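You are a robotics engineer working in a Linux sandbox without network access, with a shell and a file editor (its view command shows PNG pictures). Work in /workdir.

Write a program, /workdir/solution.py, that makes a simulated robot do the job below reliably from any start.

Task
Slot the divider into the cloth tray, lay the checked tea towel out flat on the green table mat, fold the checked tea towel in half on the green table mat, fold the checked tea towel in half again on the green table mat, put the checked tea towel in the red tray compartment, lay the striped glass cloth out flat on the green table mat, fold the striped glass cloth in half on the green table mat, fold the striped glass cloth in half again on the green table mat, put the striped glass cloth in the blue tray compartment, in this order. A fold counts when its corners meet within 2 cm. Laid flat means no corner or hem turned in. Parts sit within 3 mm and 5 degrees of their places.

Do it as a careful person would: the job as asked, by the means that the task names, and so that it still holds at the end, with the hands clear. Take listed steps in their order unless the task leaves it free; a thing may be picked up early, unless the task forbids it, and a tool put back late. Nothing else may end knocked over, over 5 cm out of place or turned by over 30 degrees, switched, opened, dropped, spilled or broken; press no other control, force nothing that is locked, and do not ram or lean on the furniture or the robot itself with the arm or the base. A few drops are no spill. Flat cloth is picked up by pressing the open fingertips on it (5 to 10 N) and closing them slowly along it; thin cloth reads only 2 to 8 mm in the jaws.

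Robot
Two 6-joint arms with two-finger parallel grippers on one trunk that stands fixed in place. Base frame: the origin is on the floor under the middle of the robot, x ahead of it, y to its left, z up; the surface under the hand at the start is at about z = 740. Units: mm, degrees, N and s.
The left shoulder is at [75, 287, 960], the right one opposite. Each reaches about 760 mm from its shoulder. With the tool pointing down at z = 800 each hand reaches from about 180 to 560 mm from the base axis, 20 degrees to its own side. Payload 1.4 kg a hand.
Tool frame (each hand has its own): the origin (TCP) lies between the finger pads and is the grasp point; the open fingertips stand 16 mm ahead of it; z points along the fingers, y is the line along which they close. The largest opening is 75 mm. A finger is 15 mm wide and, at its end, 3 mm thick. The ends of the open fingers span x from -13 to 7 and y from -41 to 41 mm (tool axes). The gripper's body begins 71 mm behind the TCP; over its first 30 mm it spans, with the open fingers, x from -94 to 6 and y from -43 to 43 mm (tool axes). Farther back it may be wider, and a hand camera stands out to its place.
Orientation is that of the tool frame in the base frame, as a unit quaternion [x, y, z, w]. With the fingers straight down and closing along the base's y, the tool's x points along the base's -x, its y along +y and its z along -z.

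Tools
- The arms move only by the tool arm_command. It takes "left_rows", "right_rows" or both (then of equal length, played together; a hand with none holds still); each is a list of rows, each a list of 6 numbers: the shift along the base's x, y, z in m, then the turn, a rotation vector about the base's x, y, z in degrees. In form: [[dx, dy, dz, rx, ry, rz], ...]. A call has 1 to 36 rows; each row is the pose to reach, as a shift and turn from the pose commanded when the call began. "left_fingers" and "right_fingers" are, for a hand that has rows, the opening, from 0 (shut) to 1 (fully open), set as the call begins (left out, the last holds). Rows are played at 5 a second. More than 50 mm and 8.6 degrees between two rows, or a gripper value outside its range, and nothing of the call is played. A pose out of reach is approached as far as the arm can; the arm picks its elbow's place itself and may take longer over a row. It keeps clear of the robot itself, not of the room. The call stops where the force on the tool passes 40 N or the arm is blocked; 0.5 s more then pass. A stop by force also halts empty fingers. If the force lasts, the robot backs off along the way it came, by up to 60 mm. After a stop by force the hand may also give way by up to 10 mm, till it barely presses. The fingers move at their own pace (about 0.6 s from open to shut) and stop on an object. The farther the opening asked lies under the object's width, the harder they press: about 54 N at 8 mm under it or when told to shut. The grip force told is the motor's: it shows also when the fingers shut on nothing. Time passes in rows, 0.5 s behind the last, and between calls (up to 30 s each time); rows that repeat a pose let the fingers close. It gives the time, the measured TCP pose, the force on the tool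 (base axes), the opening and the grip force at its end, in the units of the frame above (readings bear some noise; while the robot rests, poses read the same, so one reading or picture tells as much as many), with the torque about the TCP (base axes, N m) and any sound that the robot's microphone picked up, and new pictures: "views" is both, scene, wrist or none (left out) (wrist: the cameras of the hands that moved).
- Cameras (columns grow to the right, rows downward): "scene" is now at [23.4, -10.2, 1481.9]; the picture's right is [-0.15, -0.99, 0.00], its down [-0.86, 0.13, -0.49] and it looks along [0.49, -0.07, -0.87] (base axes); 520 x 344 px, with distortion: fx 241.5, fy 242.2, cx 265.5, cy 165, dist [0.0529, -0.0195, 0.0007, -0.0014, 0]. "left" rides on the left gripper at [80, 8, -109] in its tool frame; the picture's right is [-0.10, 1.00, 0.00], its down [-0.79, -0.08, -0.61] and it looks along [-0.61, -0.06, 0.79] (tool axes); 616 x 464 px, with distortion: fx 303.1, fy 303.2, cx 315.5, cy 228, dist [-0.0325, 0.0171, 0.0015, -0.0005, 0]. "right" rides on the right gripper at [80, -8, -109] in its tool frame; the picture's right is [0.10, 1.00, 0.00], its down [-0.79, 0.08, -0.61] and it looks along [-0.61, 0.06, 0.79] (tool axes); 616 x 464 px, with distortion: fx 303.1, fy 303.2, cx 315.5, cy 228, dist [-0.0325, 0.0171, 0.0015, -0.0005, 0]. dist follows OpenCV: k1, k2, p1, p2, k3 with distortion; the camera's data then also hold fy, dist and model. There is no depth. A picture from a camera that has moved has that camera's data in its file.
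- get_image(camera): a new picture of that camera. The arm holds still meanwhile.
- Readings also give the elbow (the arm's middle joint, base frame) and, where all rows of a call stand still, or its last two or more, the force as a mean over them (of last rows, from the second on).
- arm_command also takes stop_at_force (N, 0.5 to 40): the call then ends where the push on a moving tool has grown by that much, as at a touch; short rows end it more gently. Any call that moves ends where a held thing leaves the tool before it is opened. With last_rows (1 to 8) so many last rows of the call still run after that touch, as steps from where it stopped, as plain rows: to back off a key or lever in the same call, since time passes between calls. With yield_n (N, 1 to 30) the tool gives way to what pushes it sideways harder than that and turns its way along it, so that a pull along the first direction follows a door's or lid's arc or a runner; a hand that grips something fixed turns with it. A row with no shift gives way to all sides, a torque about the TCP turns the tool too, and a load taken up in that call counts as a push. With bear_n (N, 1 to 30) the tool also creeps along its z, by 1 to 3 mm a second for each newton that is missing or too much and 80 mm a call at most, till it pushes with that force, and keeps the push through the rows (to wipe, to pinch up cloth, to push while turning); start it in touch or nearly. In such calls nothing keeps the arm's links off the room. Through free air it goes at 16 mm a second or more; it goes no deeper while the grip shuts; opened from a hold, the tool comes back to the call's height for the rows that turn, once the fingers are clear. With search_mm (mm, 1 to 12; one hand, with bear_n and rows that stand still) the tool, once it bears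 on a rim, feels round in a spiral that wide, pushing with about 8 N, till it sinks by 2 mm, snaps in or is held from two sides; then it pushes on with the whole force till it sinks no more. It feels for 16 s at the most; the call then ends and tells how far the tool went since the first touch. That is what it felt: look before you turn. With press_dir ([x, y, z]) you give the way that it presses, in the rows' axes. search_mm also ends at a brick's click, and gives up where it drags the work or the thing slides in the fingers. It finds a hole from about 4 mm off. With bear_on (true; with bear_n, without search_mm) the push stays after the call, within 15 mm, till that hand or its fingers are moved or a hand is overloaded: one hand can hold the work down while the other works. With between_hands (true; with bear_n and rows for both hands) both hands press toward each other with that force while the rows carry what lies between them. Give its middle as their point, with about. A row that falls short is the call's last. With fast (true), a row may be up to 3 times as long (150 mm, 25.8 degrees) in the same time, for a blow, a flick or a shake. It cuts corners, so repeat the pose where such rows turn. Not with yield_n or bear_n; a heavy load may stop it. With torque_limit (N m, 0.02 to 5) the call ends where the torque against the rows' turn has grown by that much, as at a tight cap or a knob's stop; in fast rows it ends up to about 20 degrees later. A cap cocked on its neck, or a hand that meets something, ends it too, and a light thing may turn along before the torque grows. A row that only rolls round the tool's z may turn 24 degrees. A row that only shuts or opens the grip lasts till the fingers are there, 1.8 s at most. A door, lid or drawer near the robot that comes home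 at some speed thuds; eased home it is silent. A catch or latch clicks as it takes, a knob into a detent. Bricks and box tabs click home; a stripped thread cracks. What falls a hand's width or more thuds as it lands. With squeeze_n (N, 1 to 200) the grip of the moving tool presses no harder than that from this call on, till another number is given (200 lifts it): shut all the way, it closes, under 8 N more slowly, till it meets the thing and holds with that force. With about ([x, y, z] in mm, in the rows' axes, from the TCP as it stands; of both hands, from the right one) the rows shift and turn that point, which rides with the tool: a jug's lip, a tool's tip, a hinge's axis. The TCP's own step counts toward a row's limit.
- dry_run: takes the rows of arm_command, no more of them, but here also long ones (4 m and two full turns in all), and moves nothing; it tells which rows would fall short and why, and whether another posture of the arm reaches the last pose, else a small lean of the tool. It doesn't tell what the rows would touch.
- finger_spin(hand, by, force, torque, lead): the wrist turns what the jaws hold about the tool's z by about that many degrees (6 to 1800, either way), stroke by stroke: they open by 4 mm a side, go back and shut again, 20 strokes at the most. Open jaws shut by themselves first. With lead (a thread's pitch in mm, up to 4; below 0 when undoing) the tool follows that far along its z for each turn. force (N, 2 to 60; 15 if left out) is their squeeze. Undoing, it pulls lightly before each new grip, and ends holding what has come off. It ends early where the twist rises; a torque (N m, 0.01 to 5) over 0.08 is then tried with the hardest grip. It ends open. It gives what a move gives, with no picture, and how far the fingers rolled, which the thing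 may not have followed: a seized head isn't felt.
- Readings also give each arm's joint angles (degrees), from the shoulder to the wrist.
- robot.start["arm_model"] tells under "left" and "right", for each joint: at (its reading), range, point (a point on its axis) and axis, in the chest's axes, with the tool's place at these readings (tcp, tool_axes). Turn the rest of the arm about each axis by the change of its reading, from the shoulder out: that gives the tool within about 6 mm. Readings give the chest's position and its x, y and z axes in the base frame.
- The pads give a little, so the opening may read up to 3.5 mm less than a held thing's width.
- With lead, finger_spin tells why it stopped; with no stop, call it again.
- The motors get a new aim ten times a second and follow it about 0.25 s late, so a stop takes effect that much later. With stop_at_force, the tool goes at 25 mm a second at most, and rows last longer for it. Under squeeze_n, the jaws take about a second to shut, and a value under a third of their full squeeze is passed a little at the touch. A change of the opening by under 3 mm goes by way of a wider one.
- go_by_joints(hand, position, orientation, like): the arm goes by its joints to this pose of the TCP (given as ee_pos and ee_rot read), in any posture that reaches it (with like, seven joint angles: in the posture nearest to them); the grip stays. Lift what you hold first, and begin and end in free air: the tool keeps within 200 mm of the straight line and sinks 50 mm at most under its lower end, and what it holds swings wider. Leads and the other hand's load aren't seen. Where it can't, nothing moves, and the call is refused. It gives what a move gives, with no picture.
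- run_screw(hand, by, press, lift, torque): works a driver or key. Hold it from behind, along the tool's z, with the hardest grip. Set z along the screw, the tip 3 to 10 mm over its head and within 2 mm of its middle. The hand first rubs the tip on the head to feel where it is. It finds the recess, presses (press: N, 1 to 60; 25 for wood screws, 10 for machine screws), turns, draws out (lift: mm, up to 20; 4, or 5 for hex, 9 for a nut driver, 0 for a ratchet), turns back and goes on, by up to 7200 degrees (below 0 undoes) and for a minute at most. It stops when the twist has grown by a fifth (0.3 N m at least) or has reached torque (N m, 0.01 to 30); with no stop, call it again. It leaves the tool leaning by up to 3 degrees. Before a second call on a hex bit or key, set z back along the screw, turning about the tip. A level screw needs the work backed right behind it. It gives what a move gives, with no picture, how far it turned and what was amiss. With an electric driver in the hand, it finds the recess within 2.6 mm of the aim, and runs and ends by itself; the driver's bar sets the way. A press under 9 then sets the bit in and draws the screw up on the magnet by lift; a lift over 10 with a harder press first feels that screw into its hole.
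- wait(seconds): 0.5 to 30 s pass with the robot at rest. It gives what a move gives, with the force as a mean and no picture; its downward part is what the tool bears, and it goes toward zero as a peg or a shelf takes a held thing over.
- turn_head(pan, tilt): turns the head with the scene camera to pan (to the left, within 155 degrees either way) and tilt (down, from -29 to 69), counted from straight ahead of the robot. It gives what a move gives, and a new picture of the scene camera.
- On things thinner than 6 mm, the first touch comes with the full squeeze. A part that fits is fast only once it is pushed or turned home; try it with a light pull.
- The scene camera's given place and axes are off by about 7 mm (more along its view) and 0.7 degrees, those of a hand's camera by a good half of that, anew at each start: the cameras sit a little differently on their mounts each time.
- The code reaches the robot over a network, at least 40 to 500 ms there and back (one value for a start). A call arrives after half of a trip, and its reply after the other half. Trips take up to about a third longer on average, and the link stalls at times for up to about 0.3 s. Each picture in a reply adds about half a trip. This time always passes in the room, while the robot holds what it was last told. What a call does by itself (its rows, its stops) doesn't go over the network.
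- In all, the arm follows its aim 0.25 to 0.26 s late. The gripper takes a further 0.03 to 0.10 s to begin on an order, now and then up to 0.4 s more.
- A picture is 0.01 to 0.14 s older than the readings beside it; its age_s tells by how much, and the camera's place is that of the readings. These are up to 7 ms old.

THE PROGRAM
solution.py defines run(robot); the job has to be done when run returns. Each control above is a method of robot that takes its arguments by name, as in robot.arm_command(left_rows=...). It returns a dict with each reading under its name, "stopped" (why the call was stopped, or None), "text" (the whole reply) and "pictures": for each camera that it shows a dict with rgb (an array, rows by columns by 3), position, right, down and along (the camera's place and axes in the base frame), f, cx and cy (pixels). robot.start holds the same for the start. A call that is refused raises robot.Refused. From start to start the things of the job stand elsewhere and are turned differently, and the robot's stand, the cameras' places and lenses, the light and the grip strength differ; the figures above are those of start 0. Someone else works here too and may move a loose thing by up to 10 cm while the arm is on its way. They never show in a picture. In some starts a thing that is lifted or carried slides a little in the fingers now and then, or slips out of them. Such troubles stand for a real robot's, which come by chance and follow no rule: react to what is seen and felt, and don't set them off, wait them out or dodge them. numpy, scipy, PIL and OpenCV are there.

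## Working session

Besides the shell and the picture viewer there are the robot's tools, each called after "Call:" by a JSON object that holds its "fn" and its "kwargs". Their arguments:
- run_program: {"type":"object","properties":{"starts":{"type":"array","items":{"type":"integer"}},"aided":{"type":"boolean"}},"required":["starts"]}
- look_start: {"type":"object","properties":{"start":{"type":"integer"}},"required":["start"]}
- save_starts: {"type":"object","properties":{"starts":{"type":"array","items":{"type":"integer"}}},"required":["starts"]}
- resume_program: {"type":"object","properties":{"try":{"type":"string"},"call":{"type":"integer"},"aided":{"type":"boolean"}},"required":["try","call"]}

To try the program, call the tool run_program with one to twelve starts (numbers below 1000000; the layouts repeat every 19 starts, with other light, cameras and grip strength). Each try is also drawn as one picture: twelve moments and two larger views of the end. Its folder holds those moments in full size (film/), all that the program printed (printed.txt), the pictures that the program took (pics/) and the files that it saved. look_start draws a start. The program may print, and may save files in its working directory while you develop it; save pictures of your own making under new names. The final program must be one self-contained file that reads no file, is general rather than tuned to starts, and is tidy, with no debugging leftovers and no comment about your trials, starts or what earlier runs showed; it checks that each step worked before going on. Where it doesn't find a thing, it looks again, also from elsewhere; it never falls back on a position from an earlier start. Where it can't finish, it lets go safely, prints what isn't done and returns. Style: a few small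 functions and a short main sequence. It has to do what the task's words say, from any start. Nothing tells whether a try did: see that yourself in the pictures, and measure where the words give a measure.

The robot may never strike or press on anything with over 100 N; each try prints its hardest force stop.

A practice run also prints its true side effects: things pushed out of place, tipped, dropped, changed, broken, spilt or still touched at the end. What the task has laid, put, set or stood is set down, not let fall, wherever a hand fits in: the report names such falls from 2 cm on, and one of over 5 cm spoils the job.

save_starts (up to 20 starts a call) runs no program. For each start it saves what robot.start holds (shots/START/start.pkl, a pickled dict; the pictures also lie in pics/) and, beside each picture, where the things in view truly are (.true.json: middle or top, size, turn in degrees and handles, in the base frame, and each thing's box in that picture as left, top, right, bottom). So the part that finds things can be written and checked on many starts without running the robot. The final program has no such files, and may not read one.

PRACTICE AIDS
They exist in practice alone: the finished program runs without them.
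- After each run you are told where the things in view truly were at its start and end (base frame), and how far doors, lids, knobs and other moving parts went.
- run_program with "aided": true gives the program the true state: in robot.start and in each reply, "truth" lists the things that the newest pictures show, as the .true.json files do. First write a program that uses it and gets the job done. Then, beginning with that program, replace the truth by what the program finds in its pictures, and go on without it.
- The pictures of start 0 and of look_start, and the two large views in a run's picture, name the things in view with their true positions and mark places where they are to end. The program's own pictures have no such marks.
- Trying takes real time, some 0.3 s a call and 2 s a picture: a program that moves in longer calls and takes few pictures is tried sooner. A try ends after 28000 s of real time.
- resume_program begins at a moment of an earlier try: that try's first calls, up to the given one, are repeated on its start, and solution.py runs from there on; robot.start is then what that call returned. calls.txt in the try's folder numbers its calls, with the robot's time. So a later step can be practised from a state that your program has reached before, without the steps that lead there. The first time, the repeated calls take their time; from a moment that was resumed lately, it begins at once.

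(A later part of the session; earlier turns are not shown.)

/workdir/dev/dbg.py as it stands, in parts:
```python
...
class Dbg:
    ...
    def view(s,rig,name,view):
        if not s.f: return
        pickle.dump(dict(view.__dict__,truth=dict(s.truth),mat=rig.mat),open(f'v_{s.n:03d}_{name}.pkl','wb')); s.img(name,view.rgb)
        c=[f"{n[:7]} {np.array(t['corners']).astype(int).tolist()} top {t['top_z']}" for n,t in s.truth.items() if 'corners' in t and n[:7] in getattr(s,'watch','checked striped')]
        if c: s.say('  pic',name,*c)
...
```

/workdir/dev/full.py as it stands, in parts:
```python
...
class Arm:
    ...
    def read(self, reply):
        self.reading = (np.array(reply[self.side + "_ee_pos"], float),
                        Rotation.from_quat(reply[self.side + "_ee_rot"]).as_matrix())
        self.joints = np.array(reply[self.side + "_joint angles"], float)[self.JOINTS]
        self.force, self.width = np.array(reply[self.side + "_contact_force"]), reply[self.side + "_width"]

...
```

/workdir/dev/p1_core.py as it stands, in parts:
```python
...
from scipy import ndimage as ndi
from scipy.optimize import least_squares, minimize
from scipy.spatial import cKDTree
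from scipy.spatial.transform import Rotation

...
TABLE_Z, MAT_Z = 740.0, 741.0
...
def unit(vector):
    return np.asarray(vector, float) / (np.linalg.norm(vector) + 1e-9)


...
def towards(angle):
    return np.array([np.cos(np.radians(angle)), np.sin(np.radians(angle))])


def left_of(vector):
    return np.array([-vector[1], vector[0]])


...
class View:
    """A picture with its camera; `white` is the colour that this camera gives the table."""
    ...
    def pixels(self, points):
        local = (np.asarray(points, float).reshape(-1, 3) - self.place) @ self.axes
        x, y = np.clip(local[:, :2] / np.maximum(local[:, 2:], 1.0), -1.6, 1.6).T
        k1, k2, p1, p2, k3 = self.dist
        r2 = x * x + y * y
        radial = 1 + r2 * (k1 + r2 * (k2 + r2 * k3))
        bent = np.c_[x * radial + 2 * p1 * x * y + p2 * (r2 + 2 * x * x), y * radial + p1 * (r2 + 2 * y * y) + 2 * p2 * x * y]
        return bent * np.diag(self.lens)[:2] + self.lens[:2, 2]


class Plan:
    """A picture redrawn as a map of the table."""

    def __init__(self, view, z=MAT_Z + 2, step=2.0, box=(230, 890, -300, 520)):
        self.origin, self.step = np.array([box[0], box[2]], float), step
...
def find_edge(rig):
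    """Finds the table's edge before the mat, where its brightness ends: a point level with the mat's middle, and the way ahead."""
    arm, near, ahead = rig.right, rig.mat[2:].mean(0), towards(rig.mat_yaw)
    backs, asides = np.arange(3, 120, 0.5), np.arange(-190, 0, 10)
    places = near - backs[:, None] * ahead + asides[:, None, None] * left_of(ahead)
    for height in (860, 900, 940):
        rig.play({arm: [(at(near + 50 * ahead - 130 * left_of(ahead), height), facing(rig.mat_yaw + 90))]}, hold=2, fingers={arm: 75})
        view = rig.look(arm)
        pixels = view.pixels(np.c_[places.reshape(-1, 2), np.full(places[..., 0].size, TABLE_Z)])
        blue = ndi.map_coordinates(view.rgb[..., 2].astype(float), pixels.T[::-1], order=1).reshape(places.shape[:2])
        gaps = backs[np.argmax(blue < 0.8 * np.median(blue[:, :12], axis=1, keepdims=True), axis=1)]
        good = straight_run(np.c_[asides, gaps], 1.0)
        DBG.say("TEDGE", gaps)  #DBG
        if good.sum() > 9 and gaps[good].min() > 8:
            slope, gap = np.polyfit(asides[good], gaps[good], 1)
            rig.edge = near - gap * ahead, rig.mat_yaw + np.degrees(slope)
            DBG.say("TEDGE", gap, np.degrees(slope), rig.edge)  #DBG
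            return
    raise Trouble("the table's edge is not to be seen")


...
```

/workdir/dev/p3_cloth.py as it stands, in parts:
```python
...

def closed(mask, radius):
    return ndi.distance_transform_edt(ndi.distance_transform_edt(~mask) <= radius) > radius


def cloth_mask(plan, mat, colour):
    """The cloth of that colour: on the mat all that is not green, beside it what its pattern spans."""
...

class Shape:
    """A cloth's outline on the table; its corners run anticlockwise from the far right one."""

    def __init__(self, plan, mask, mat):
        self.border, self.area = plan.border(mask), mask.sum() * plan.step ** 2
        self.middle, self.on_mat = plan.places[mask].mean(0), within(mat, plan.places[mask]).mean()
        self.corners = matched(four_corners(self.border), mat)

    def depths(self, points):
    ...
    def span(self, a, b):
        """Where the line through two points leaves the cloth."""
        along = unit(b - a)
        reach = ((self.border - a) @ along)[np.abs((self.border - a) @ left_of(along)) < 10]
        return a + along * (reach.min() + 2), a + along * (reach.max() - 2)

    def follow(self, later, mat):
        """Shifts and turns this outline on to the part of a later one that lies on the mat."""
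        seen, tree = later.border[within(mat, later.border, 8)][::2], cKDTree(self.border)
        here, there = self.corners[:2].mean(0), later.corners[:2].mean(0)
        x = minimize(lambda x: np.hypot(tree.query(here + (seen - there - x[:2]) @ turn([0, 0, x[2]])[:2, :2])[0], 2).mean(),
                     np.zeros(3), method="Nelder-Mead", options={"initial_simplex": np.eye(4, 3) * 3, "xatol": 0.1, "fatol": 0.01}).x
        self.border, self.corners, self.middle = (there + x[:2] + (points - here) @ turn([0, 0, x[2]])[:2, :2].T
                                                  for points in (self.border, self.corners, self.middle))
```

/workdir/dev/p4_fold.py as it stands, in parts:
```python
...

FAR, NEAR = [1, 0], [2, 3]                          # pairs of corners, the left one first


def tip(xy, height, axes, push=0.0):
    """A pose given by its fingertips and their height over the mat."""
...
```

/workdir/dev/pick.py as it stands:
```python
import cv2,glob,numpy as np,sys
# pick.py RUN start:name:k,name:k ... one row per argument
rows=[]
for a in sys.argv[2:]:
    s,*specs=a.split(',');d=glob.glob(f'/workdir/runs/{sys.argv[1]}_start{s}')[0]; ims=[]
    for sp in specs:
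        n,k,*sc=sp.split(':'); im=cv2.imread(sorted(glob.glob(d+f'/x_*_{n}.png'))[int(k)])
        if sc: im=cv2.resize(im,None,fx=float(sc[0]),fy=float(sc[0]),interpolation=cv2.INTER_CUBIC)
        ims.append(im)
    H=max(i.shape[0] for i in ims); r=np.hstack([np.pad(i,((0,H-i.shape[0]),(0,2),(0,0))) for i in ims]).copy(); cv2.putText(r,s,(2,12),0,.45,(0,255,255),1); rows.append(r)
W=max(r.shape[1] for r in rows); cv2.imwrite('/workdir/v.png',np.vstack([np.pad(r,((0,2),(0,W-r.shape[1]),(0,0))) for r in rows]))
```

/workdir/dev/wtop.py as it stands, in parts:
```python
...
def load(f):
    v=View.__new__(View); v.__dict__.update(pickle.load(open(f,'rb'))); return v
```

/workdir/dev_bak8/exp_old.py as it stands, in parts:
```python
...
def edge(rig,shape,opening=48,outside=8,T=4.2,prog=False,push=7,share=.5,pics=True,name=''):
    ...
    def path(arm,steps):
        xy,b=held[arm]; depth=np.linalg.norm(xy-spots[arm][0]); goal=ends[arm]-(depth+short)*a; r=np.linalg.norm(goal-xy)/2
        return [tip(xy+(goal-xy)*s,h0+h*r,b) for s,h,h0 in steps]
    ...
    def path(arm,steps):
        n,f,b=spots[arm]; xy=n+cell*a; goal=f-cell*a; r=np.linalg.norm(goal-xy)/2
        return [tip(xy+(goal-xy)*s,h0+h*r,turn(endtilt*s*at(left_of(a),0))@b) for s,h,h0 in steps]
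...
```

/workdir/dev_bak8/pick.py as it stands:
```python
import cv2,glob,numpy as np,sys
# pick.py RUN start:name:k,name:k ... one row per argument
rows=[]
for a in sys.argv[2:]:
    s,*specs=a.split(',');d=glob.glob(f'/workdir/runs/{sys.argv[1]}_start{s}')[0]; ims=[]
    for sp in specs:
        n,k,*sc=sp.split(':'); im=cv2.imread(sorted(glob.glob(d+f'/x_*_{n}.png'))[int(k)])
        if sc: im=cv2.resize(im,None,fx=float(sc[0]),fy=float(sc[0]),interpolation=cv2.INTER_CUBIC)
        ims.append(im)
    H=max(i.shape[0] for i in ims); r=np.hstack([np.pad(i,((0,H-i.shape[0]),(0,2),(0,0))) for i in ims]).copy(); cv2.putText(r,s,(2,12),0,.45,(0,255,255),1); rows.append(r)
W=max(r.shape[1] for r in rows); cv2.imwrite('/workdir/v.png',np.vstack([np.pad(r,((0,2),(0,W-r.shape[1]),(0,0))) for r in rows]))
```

View /workdir/v.png

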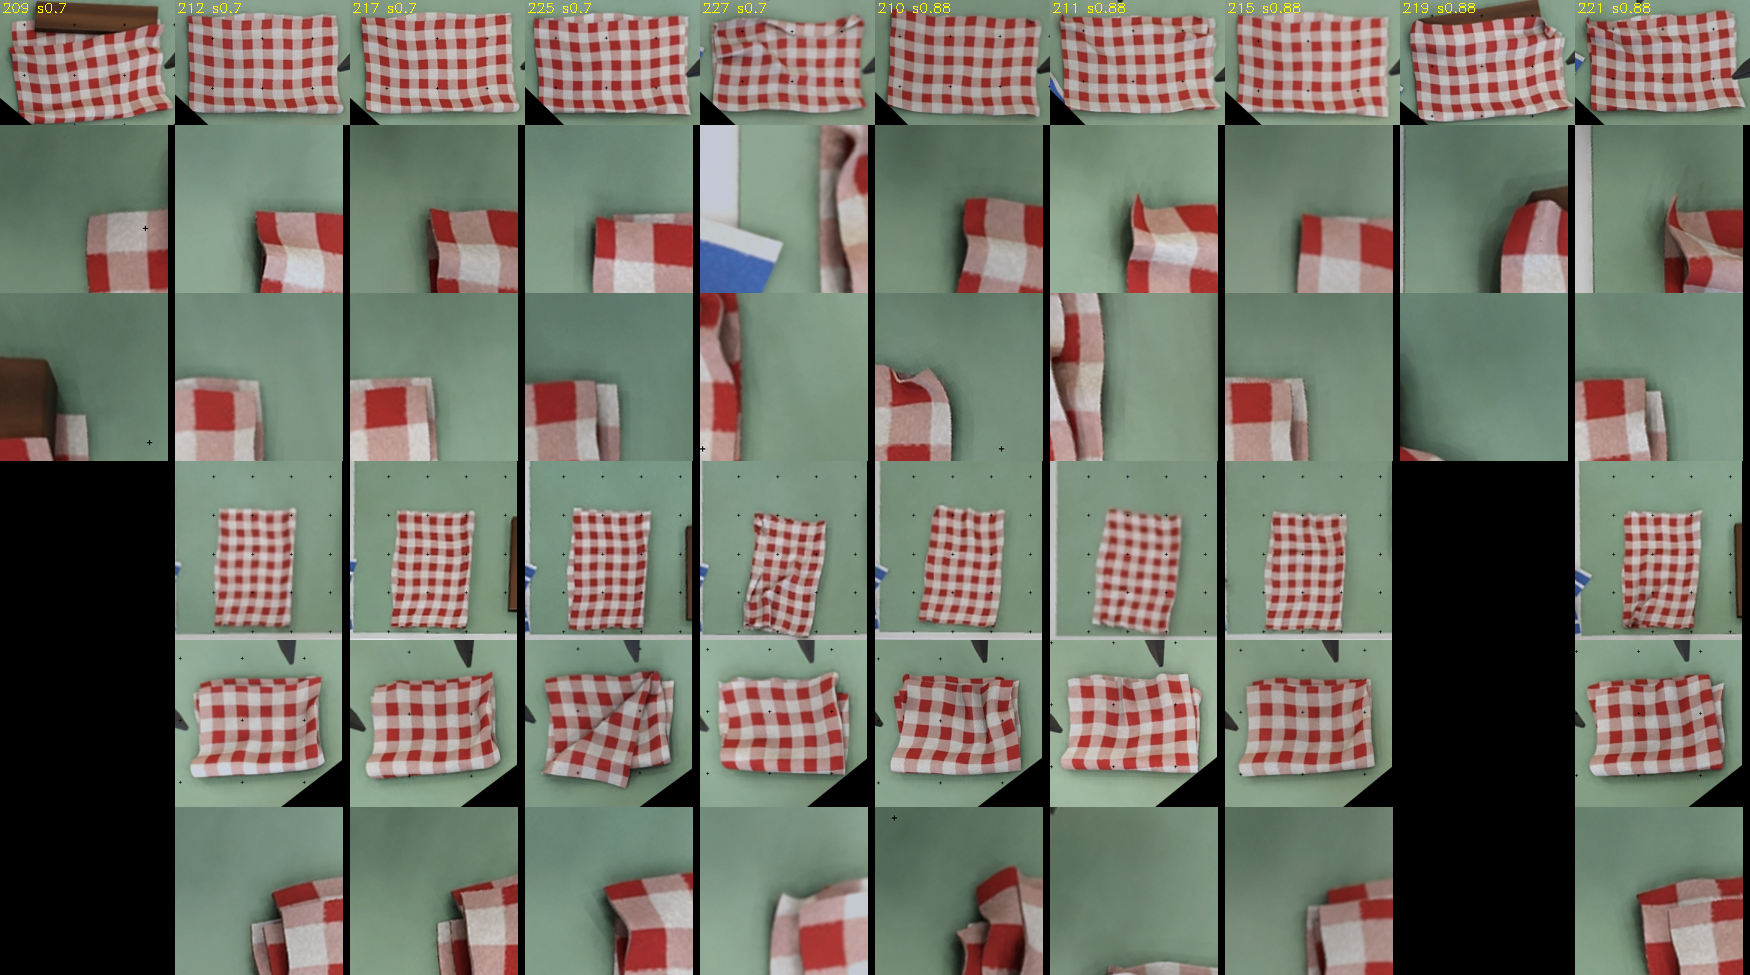

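```bash
cd /workdir; python3 dev/pick.py 085 225,scoop:1,landed:1,hturned:0:1.3 215,scoop:1,scoop:2,hturned:0:1.3 212,scoop:1,landed:1,hturned:0:1.3; grep -hE "SCOOP" runs/08[45]*/log.txt | sed -E 's/.*SCOOP //' | tr '\n' ' '
```

```text
[1.8, 1.8] [2.5, 2.5] [1.4, 2.2] [2.8, 2.2] [1.5, 2.2] [2.7, 2.6] [1.7, 2.0] [2.5, 2.2] [2.0, 1.6] [2.6, 2.5] [1.4, 1.8] [2.6, 2.5] [2.0, 2.2] [2.3, 2.6] [1.9, 2.1] [2.7, 2.2] [1.8, 2.4] [2.3, 2.3] [1.9, 1.7] [2.9, 2.4] [1.8, 2.3] [2.6, 2.5] [1.9, 1.8] [2.5, 2.6] [2.0, 1.6] [2.5, 2.3] [1.5, 1.7] [2.9, 2.5] [2.1, 2.2] [2.5, 2.4] [2.1, 1.7] [2.7, 2.6] [1.7, 2.2] [2.1, 2.2] [1.7, 1.6] [6.5, 1.7] [1.6, 1.8] [1.6, 1.9] [2.0, 2.4] [1.8, 2.2] [1.4, 1.7] [2.3, 1.7] [1.7, 2.0] [1.9, 2.7] [1.5, 1.8] [1.6, 0.0] [2.5, 2.5] [1.5, 1.5] [2.4, 2.6] [2.7, 2.0] [1.8, 1.4] [2.7, 2.2] [1.7, 1.8] [1.7, 2.1] [2.6, 1.7] [2.8, 1.9] 
```

View /workdir/v.png

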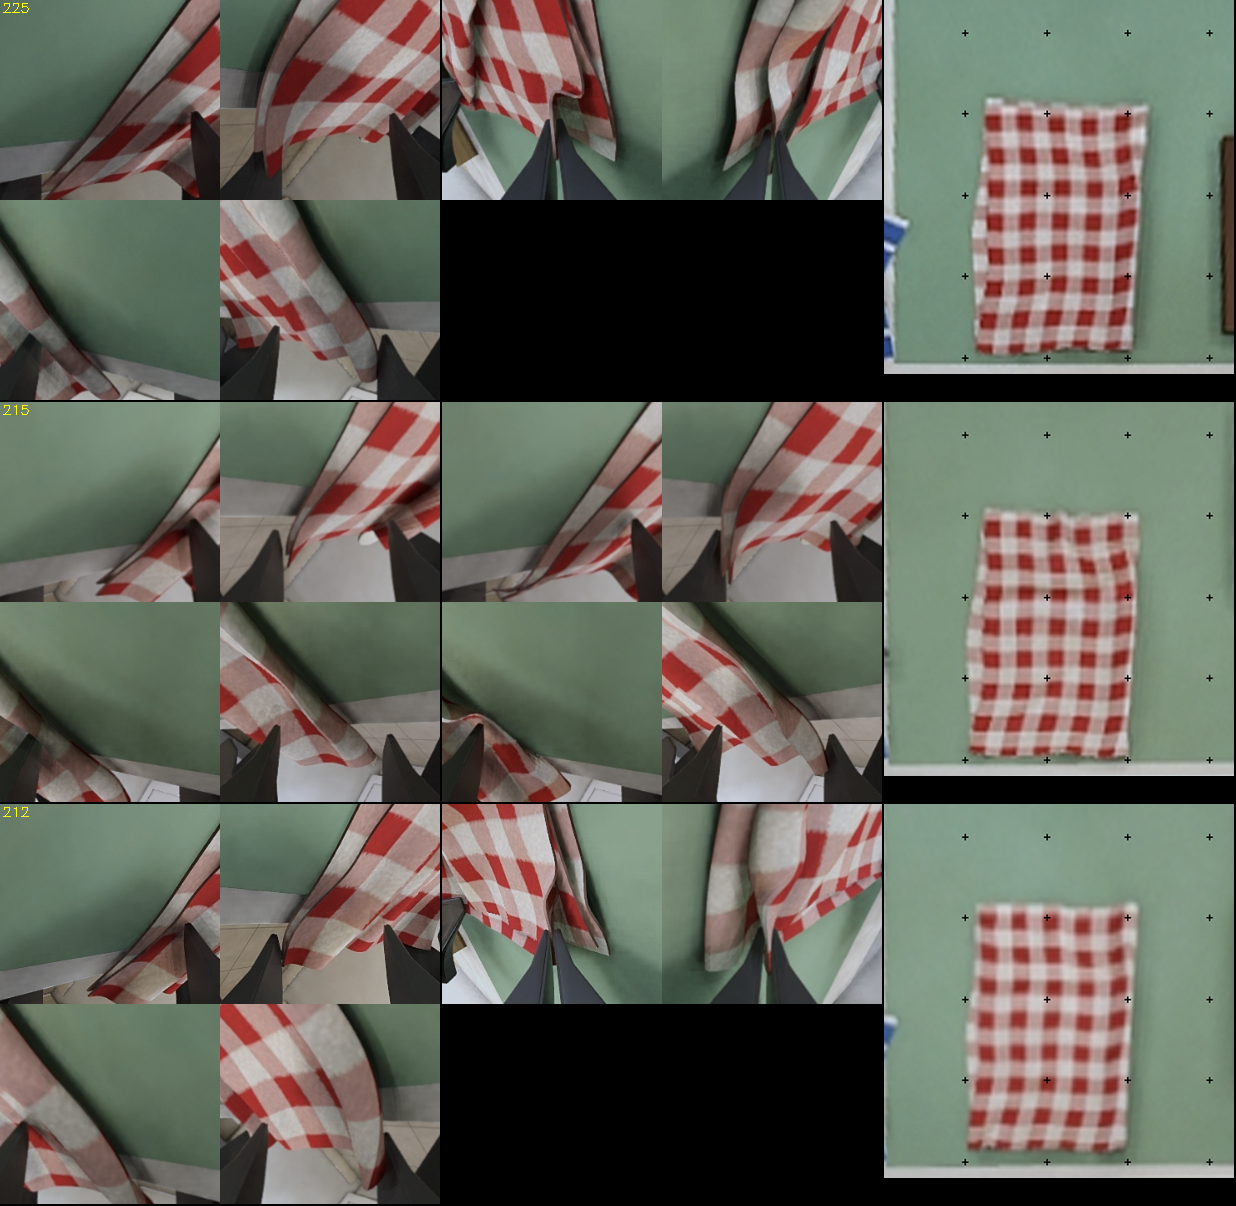

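```bash
cd /workdir; python3 - <<'E'
import glob,re,numpy as np
np.set_printoptions(precision=1,suppress=True,linewidth=200)
for run in ('084','085'):
    A=[]
    for d in sorted(glob.glob(f'runs/{run}_*')):
        L=open(d+'/log.txt').read().split('\n'); cur=[]; J=[]; G=[]
        for l in L:
            if '] JUT ' in l: J=(J+[float(l.split()[3])])[-2:]; cur=[]
            if '] GRIP' in l: G=(G+[int(l.split('(')[1].split(',')[0])])[-2:]
            if '] SP ' in l: cur.append([float(x) for x in re.findall(r'-?\d+\.?\d*',l.split('SP')[1])])
            if 'SCOOP' in l and len(cur)==7:
                A.append(cur); c=np.array(cur)
                if run=='085': print(d[-3:],np.array(J),G,'step3',c[3,[0,1,2]],c[3,[4,5,6]],'step5',c[5,:4],c[5,4:])
    A=np.array(A); print(run,len(A)); print(np.hstack([np.median(A,0),A.std(0)]))
E
```

```text
084 34
[[ -7.8  43.7  11.2  72.1  -5.8 -43.7  11.4  71.    1.    1.    0.9   0.4   1.2   0.9   1.    1. ]
 [ -4.3   4.  -26.1  72.1  -4.4  -4.1 -26.6  71.    0.7   0.9   0.8   0.4   0.8   0.7   0.7   1. ]
 [ -3.3   1.9 -14.7  62.2  -3.4  -2.2 -14.7  62.    0.6   0.9   0.6   0.3   0.7   0.6   0.7   0.5]
 [ -2.1  -0.2  -2.5  52.   -2.4  -0.1  -2.8  52.    0.5   0.6   0.6   0.4   0.7   0.6   0.6   0.3]
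 [ -3.    0.5   2.8  30.1  -3.3  -0.4   2.8  30.    0.6   0.5   0.8   0.3   0.6   0.7   0.6   0.3]
 [ -0.1  -2.1   7.6   2.1  -0.4   1.9   7.2   2.2   1.9   2.3   1.9   0.5   1.8   1.9   1.7   0.3]
 [ 29.1  -0.6  59.6   2.1  29.    0.9  59.3   2.2   0.9   1.3   1.1   0.4   0.9   1.5   1.1   0.3]]
209 [15.1 24.2] [40, 40] step3 [-1.9 -0.4 -2.3] [-2.9 -0.7 -2.5] step5 [ 1.4 -1.3  6.7  1.7] [-0.7  1.   6.1  1.6]
209 [19.9 22.8] [40, 40] step3 [-2.5  0.  -3.4] [-2.4  0.2 -2. ] step5 [-3.5  0.5  4.6  6.6] [-0.9 -0.9  6.5  1.7]
209 [19.8 26.1] [40, 40] step3 [-1.1 -0.3 -2.9] [-3.1  0.2 -1.2] step5 [ 0.8 -0.3  6.   1.6] [3.3 2.2 9.9 1.8]
210 [15.7 21.3] [40, 40] step3 [-2.8  0.  -1.5] [-3.1  0.2 -1.4] step5 [ 1.8 -3.1  8.2  1.6] [-0.7  1.5  7.6  1.9]
210 [16. 18.] [40, 46] step3 [-1.1 -1.  -2.3] [-2.6  0.6 -1.1] step5 [ 3.3 -3.3  8.8  2. ] [-0.6  2.   7.2  2.4]
211 [15.3 23.7] [40, 40] step3 [-2.1 -1.5 -2.4] [-3.4 -0.4 -3.3] step5 [ 0.4 -2.8  8.1  1.5] [-2.2  0.9  5.3  2.2]
211 [16.7 21.2] [40, 40] step3 [-1.1  0.2 -1.7] [-2.5 -0.8  1.5] step5 [-0.7  0.4  6.6  1.4] [-2.9 -1.2  8.9  1.7]
211 [21.1 19.7] [40, 52] step3 [-2.5 -1.3 -2.4] [-2.  -0.2 -1.5] step5 [ 0.9 -3.4  8.2  2.3] [1.6 3.  8.6 1.7]
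212 [20.2 19.1] [40, 40] step3 [-1.5 -0.5 -2.2] [-1.   1.7 -1.6] step5 [ 5.2 -3.8  8.3  1.7] [-0.5  2.2  6.4  2. ]
212 [17.1 17.9] [40, 40] step3 [-3.1  1.  -2.5] [-2.9  0.1 -2. ] step5 [ 3.6 -3.7  8.8  1.9] [2.3 4.8 9.8 2.7]
215 [15.5 20.5] [40, 40] step3 [-3.  -0.8 -1.1] [-3.2  0.7 -3.4] step5 [-1.7 -0.5  6.6  1.5] [-1.5  0.5  5.   1.8]
215 [18.3 15.6] [40, 52] step3 [-2.9 -1.9 -2.3] [-1.5 -0.1 -2. ] step5 [-0.2 -1.2  5.8  1.6] [-0.9  0.1  6.4  0. ]
215 [21.8 20.6] [40, 52] step3 [-2.5 -1.9 -2.3] [-3.9 -0.5 -2. ] step5 [ 1.7 -3.5  7.9  2.5] [-0.4  2.6  8.1  2.5]
217 [18.1 15.7] [40, 40] step3 [-1.8 -0.4 -2. ] [-2.4 -0.7 -2.3] step5 [-2.5 -1.9  6.1  1.5] [-2.1 -0.1  5.8  1.5]
217 [19.7 17.2] [40, 40] step3 [-3.  -0.6 -3.4] [-2.2 -0.1 -4.1] step5 [-2.1 -2.4  6.1  2.4] [0.1 4.3 8.1 2.6]
219 [20.7 18.7] [40, 40] step3 [-2.3 -0.7 -1.8] [-4.1  0.4 -1.8] step5 [-0.5 -0.5  6.9  2.7] [-1.3  0.8  6.8  2. ]
221 [20.6 16.8] [40, 40] step3 [-2.1 -0.3  1.7] [-2.8 -1.3 -3. ] step5 [ 0.7 -3.2 11.4  1.8] [0.4 2.5 7.  1.4]
221 [20.1 19.7] [40, 40] step3 [-2.9 -0.5 -2.4] [-3.  -0.2 -3.5] step5 [-0.7 -0.5  7.6  2.7] [ 4.6  5.9 10.5  2.2]
225 [19.2 17.7] [40, 40] step3 [-3.4  0.  -2.2] [-2.7  0.4 -2.7] step5 [-2.5 -0.6  5.6  1.7] [-1.2  0.8  5.9  1.8]
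225 [21.4 17.7] [40, 40] step3 [-3.1 -0.6 -2.8] [-2.4  0.1 -2.1] step5 [-1.5 -0.8  5.7  1.7] [2.2 2.  8.3 2.1]
227 [18.1 22.9] [40, 40] step3 [-2.1  0.2 -2.3] [-2.7 -0.1 -2.6] step5 [ 2.6 -2.7  8.4  2.6] [0.3 2.  8.7 1.7]
227 [20.2 17.2] [40, 46] step3 [-3.2 -0.8 -3. ] [-1.8 -0.2 -1.5] step5 [ 0.8 -2.5  7.7  2.8] [1.5 3.2 7.9 1.9]
085 22
[[ -6.8  43.4  11.4  71.9  -5.8 -43.4  11.1  71.8   0.6   1.1   1.    0.3   1.2   1.    0.8   1.1]
 [ -4.2   2.9 -36.8  71.9  -3.1  -2.  -36.3  71.8   0.7   0.8   1.2   0.3   1.9   1.3   2.    1.1]
 [ -3.8   1.9 -14.4  62.1  -4.3  -1.9 -14.4  62.1   1.    0.7   1.3   1.    0.7   0.9   1.1   0.3]
 [ -2.5  -0.5  -2.3  51.9  -2.7  -0.1  -2.   52.1   0.7   0.7   1.    0.4   0.7   0.6   1.1   0.3]
 [ -3.    0.1   2.8  29.9  -3.5  -0.3   3.3  30.1   0.6   0.8   1.3   0.3   0.6   0.5   0.9   0.3]
 [  0.6  -2.1   7.2   1.8  -0.6   2.    7.4   1.9   2.1   1.4   1.5   1.1   1.8   1.7   1.5   0.5]
 [ 28.6  -0.5  58.7   1.8  28.8   0.5  59.3   1.9   1.3   1.1   1.7   1.    1.    1.    1.1   0.5]]
```

```bash
cd /workdir; for s in 209 210 211 212 215 217 219 221 225 227; do echo "$s: $(grep -E "\] (JUTS|JUT |FOLD .?turned)" runs/085_start$s/log.txt | head -14 | sed -E 's/^\[[0-9]+ [0-9]+s\] //; s/FOLD (.?turned).*/\1/; s/JUT ([0-9]+).*/=\1/; s/JUTS \[ *([-0-9]+)\.?[0-9]* +([-0-9]+)\.?[0-9]* *\] ([-0-9]+).*/(\1,\2 a\3)/' | tr '\n' ' ')"; done; python3 - <<'E'
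import cv2,numpy as np,glob,pickle,sys
sys.path.insert(0,'dev')
exec(open('dev/p1_core.py').read()); exec(open('dev/p3_cloth.py').read())
import dbg,re
ims=[]
for s in (227,221,225,212):
    L=open(f'runs/085_start{s}/log.txt').read()
    ns=[int(x) for x in re.findall(r'\[(\d+) \d+s\] JUT ',L)][::2][:2]
    for n in ns:
        f=sorted(glob.glob(f'runs/085_start{s}/v_*_scene.pkl')); f=[x for x in f if int(x.split('v_')[1][:3])<=n][-1]
        d=pickle.load(open(f,'rb')); v=View.__new__(View); v.__dict__.update(d)
        p=Plan(v,step=.8,box=(220,400,-200,180)); im=p.rgb.copy(); m=cloth_mask(Plan(v,step=.8,box=(220,400,-200,180)),d['mat'],'red'); im[m^ndi.binary_erosion(m)]=(0,255,255)
        im[int((273-220)/.8),::4]=(255,255,0); im=im[::-1,::-1,::-1].copy(); cv2.putText(im,f'{s} {n}',(2,12),0,.45,(0,255,255),1); ims.append(im)
while len(ims)%4: ims.append(ims[0]*0)
cv2.imwrite('v.png',np.vstack([np.hstack(ims[i:i+4]) for i in range(0,len(ims),4)]))
E
```

```text
209: turned (-54,-32 a-3) (15,25 a-1) (15,24 a-0) =15 =24 turned (-52,-31 a-4) (11,17 a-1) (19,22 a-0) =19 =22 turned (-54,-29 a-4) 
210: turned (-49,-35 a-3) (15,21 a-1) =15 =21 hturned (-46,-30 a-5) (16,20 a-1) =15 =18 
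211: turned (-50,-26 a-5) (9,14 a-0) (16,23 a-1) =15 =23 turned turned (-45,-26 a-3) (16,21 a-0) =16 =21 hturned (-45,-25 a-6) 
212: turned (-43,-30 a-2) (20,19 a0) =20 =19 hturned (-38,-33 a-1) (19,17 a0) =17 =17 
215: turned (-45,-30 a-2) (15,20 a0) =15 =20 hturned (-28,-25 a-1) (18,15 a1) =18 =15 (-40,-41 a0) (21,20 a1) =21 =20 
217: turned (-33,-28 a-1) (20,15 a0) =18 =15 hturned (-32,-31 a-1) (19,17 a-0) =19 =17 
219: turned (-45,-54 a1) (-2,-5 a-0) (20,18 a-0) =20 =18 
221: turned (-38,-36 a0) (19,14 a1) (20,16 a1) =20 =16 hturned (-37,-35 a-0) (20,19 a1) =20 =19 
225: turned (-41,-30 a-2) (19,17 a0) =19 =17 hturned (-29,-34 a0) (22,14 a1) (21,17 a-0) =21 =17 
227: turned (-35,-24 a-2) (12,-2 a3) (19,2 a4) (21,4 a4) (22,7 a3) =24 =10 turned (-62,-24 a-7) (12,17 a-0) (18,23 a-0) =18 =22 
```

View /workdir/v.png

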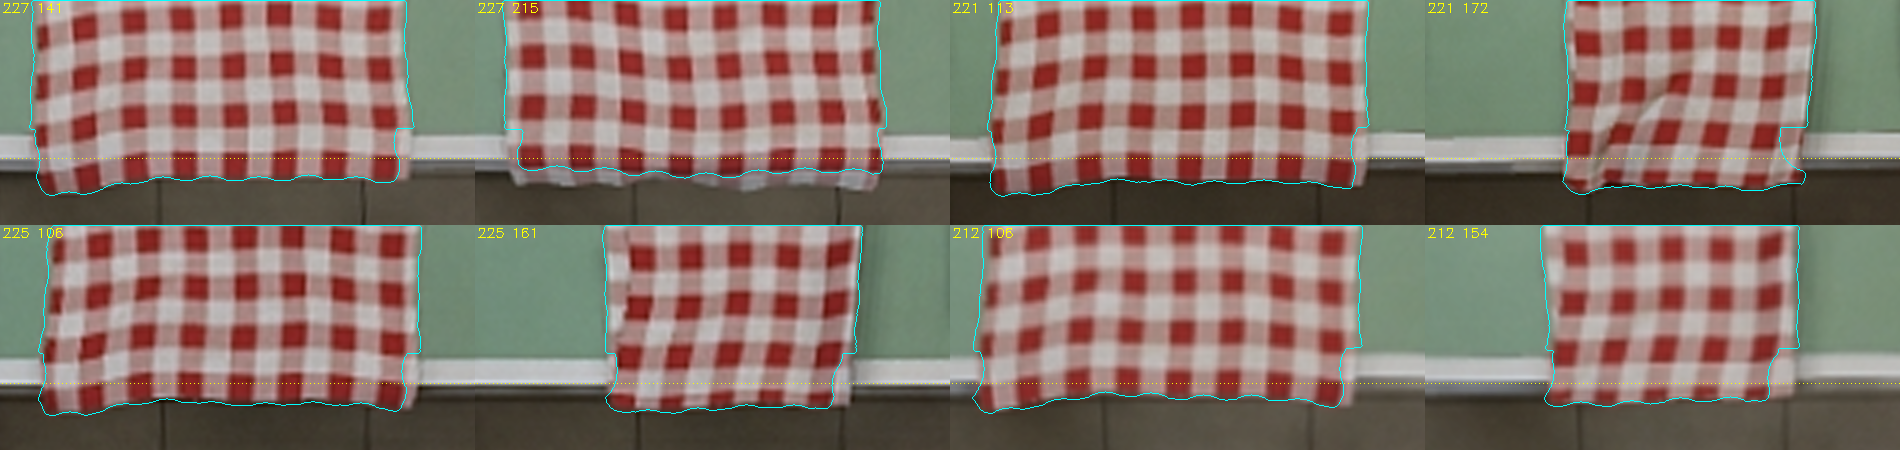

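```bash
cd /workdir; python3 - <<'E'
def sub(f,a,b):
    s=open(f).read(); assert s.count(a)==1,(f,a,s.count(a)); open(f,'w').write(s.replace(a,b))
f='dev/p3_cloth.py'
s=open(f).read(); s=s[:s.index('    def follow(')]
s+='''    def find_hem(self, view, edge):
        """Puts the near corners where they would lie if the table went on, from where the cloth ends against the floor."""
        point, ahead, backs = edge[0], towards(edge[1]), np.arange(0, 70, 0.5)
        sides = self.span(point + 32 * ahead, point + 32 * ahead - left_of(ahead))
        for near, far, side, sign in zip(NEAR, FAR, sides, (1, -1)):
            along = unit(self.corners[far] - side)
            crossing, juts = side - 32 * along, []
            if (self.span(xy := side - 20 * sign * left_of(along), xy + along)[0] - point) @ ahead > 8:
                continue
            for inward in range(8, 28, 2):
                colours = view.colours(crossing - sign * inward * left_of(along) - backs[:, None] * along, MAT_Z + 2)
                contrast = np.linalg.norm(colours - np.median(colours[-30:], axis=0), axis=1)
                last = np.flatnonzero(np.r_[True, contrast[1:100] > 35])[-1]
                juts.append(backs[np.flatnonzero(contrast[:last + 8] >= contrast[max(last - 8, 0):last + 1].max() / 2)[-1]])
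            self.corners[near] = crossing - np.median(juts) * along
'''
s=s.replace('''def closed(mask''','''FAR, NEAR = [1, 0], [2, 3]                          # pairs of corners, the left one first


def closed(mask''',1)
open(f,'w').write(s)
sub('dev/p4_fold.py','''FAR, NEAR = [1, 0], [2, 3]                          # pairs of corners, the left one first


''','')
f='dev/p1_core.py'
sub(f,'''        return bent * np.diag(self.lens)[:2] + self.lens[:2, 2]
''','''        return bent * np.diag(self.lens)[:2] + self.lens[:2, 2]

    def colours(self, places, z):
        """The colours seen at these places of the level z."""
        pixels = self.pixels(np.c_[places, np.full(len(places), z)]).T[::-1]
        return np.stack([ndi.map_coordinates(self.rgb[..., c].astype(float), pixels, order=1) for c in range(3)], -1)
''')
sub(f,'''        pixels = view.pixels(np.c_[places.reshape(-1, 2), np.full(places[..., 0].size, TABLE_Z)])
        blue = ndi.map_coordinates(view.rgb[..., 2].astype(float), pixels.T[::-1], order=1).reshape(places.shape[:2])
''','''        blue = view.colours(places.reshape(-1, 2), TABLE_Z)[:, 2].reshape(places.shape[:2])
''')
sub(f,"from scipy.optimize import least_squares, minimize\nfrom scipy.spatial import cKDTree\n","from scipy.optimize import least_squares\n")
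E
grep -n "minimize\|cKDTree" dev/p*.py; cat > dev/t_hem.py <<'E'
import cv2,numpy as np,glob,pickle,sys,re
sys.path.insert(0,'dev')
exec(open('dev/p1_core.py').read()); exec(open('dev/p3_cloth.py').read())
import dbg
ims=[]
for d in sorted(sum([glob.glob(f'runs/{r}_*') for r in sys.argv[1:]],[])):
    L=open(d+'/log.txt').read(); edge=pickle.load(open(d+'/m_cal.pkl','rb'))['rig']['edge']
    js=re.findall(r'\[(\d+) \d+s\] JUT ([-\d.]+)',L); blue=int((re.findall(r'\[(\d+) \d+s\] flat\? blue',L) or [9999])[0])
    for (n,jl),(_,jr) in list(zip(js[::2],js[1::2]))[:4]:
        n=int(n); f=sorted(glob.glob(d+'/v_*_scene.pkl')); f=[x for x in f if int(x.split('v_')[1][:3])<=n][-1]
        D=pickle.load(open(f,'rb')); v=View.__new__(View); v.__dict__.update(D); col='blue' if n>blue else 'red'
        p=Plan(v); sh=Shape(p,cloth_mask(p,D['mat'],col),D['mat']); sh.find_hem(v,edge)
        j=(edge[0]-sh.corners[NEAR])@towards(edge[1]); row=[]
        for c in sh.corners[NEAR]:
            q=Plan(v,step=.8,box=(230,305,int(c[1])-36,int(c[1])+36)); im=q.rgb.copy(); cv2.drawMarker(im,tuple(int(round(x)) for x in ((c-q.origin)/q.step)[::-1]),(0,255,0),0,7); row.append(im[::-1,::-1,::-1])
        im=np.pad(np.hstack(row),((14,0),(0,4),(0,0))).copy(); cv2.putText(im,f'{d[-3:]} {float(jl):.0f},{float(jr):.0f} > {j[0]:.0f},{j[1]:.0f}',(2,11),0,.42,(0,255,255),1); ims.append(im)
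while len(ims)%10: ims.append(ims[0]*0)
cv2.imwrite('v.png',np.vstack([np.hstack(ims[i:i+10]) for i in range(0,len(ims),10)]))
E
python3 dev/t_hem.py 084 085
```

```text
(no output)
```

View /workdir/v.png

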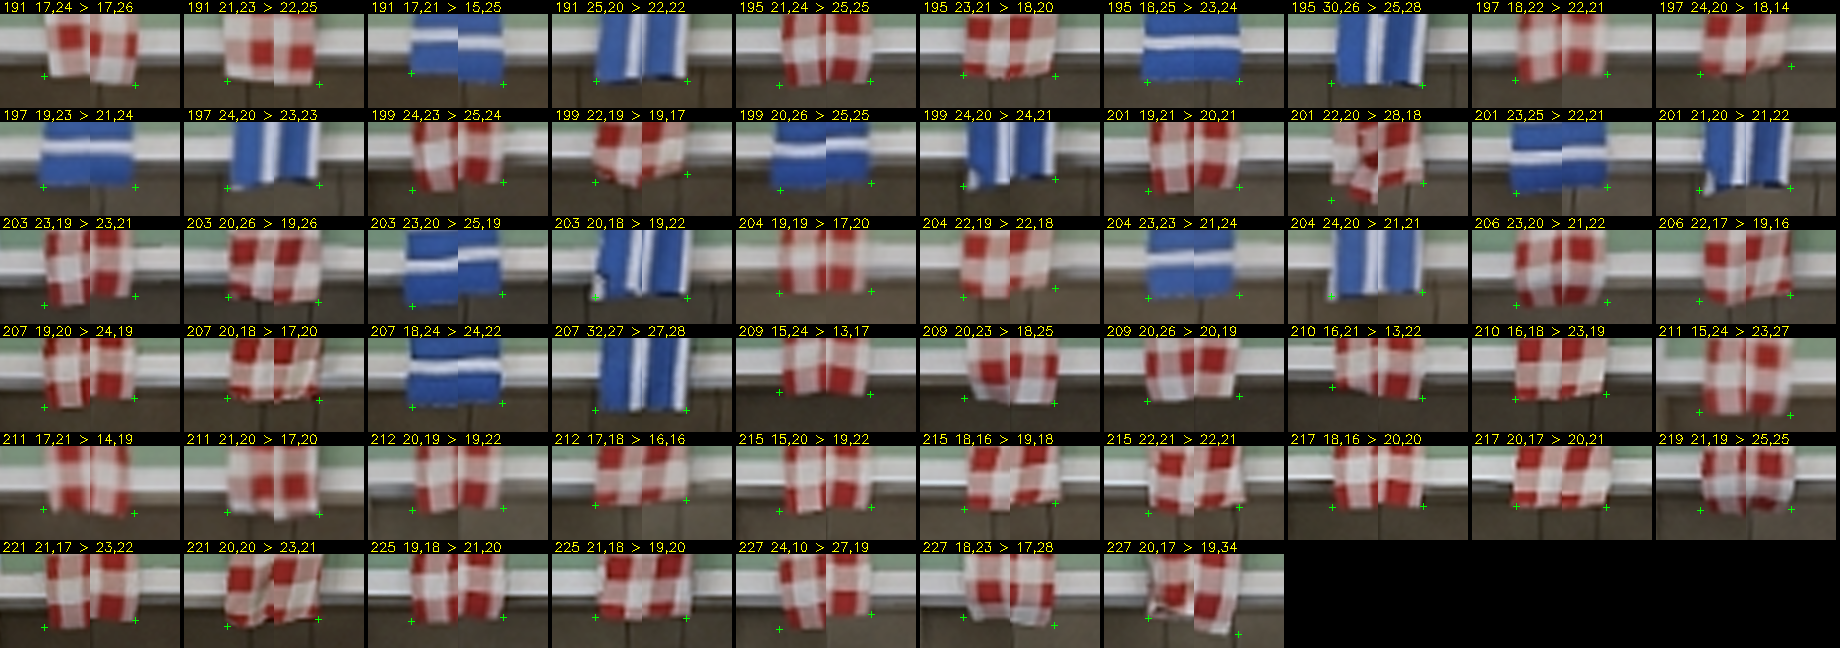

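```bash
cd /workdir; python3 - <<'E'
def sub(f,a,b):
    s=open(f).read(); assert s.count(a)==1,(f,a,s.count(a)); open(f,'w').write(s.replace(a,b))
f='dev/p3_cloth.py'
s=open(f).read(); s=s[:s.index('    def find_hem(')]
s+='''    def find_hem(self, view, edge):
        """Measures anew, against the floor, the near corners that jut over the table's edge."""
        point, ahead = edge[0], towards(edge[1])
        sides = self.span(point + 32 * ahead, point + 32 * ahead - left_of(ahead))
        for near, far, side, sign in zip(NEAR, FAR, sides, (1, -1)):
            along = unit(self.corners[far] - side)
            outward = sign * left_of(along)
            if (self.span(side - 20 * outward, side - 20 * outward + along)[0] - point) @ ahead < 8:
                jut = np.median([cloth_end(view, side - 32 * along - depth * outward, -along) for depth in range(10, 30, 2)])
                corner = side - (32 + jut) * along
                shift = cloth_end(view, corner + 5 * along - 25 * outward, outward) - 25 if jut > 16 else -4
                self.corners[near] = corner + np.clip(shift, -10, 3) * outward
'''
s=s.replace('''class Shape:''','''def cloth_end(view, start, way):
    """How far from the start the jutting cloth ends against the floor."""
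    steps = np.arange(0, 70, 0.5)
    colours = view.colours(start + steps[:, None] * way, MAT_Z + 2)
    contrast = np.linalg.norm(colours - np.median(colours[-30:], axis=0), axis=1)
    last = np.flatnonzero(np.r_[True, contrast[1:100] > 35])[-1]
    return steps[np.flatnonzero(contrast[:last + 8] >= contrast[max(last - 8, 0):last + 1].max() / 2)[-1]]


class Shape:''',1)
open(f,'w').write(s)
E
python3 dev/t_hem.py 084 085
```

```text
(no output)
```

View /workdir/v.png

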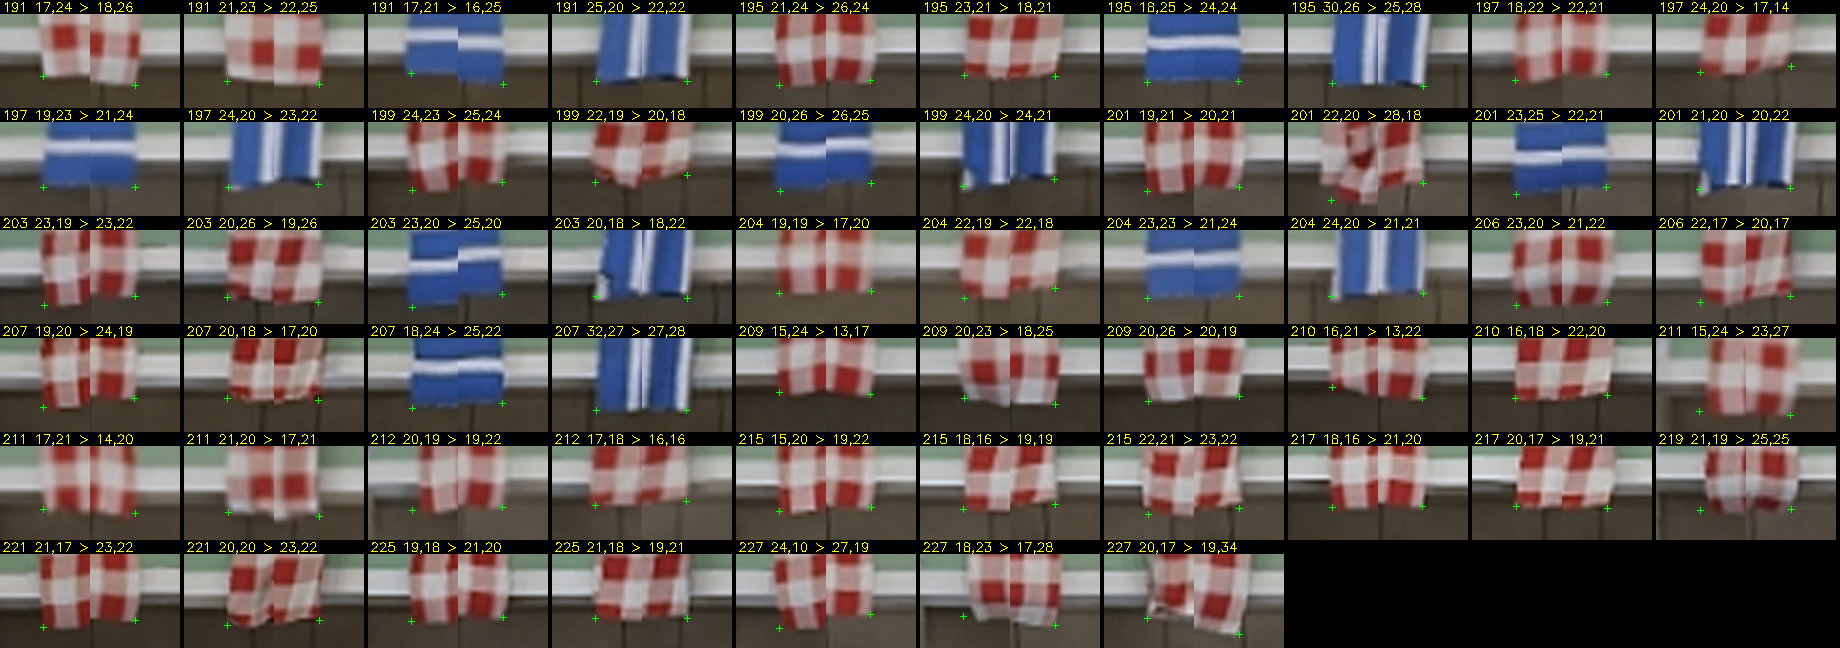

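```bash
cd /workdir; python3 - <<'E'
f='dev/p3_cloth.py'
s=open(f).read()
a=s.index('def cloth_end'); b=s.index('class Shape')
s=s[:a]+'''def cloth_end(view, start, way, floor):
    """How far from the start the cloth gives way to the floor's colour."""
    steps = np.arange(0, 60, 0.5)
    contrast = np.linalg.norm(view.colours(start + steps[:, None] * way, MAT_Z + 2) - floor, axis=1)
    first = 1 + np.argmax(np.r_[contrast[1:] < 30, True])
    return steps[np.flatnonzero(contrast[:first] >= contrast[max(first - 12, 0):first].max() / 2)[-1]]


'''+s[b:]
a=s.index('                jut = np.median([cloth_end')
s=s[:a]+'''                lines = side - 32 * along - np.arange(10, 30, 2)[:, None] * outward
                floor = np.median(view.colours(lines - 60 * along, MAT_Z), axis=0)
                corner = side - (32 + np.median([cloth_end(view, start, -along, floor) for start in lines])) * along
                shift = cloth_end(view, corner + 5 * along - 25 * outward, outward, floor) - 25
                self.corners[near] = corner + (shift if -12 < shift < 3 else -4) * outward
'''
open(f,'w').write(s)
E
python3 dev/t_hem.py 084 085
```

```text
(no output)
```

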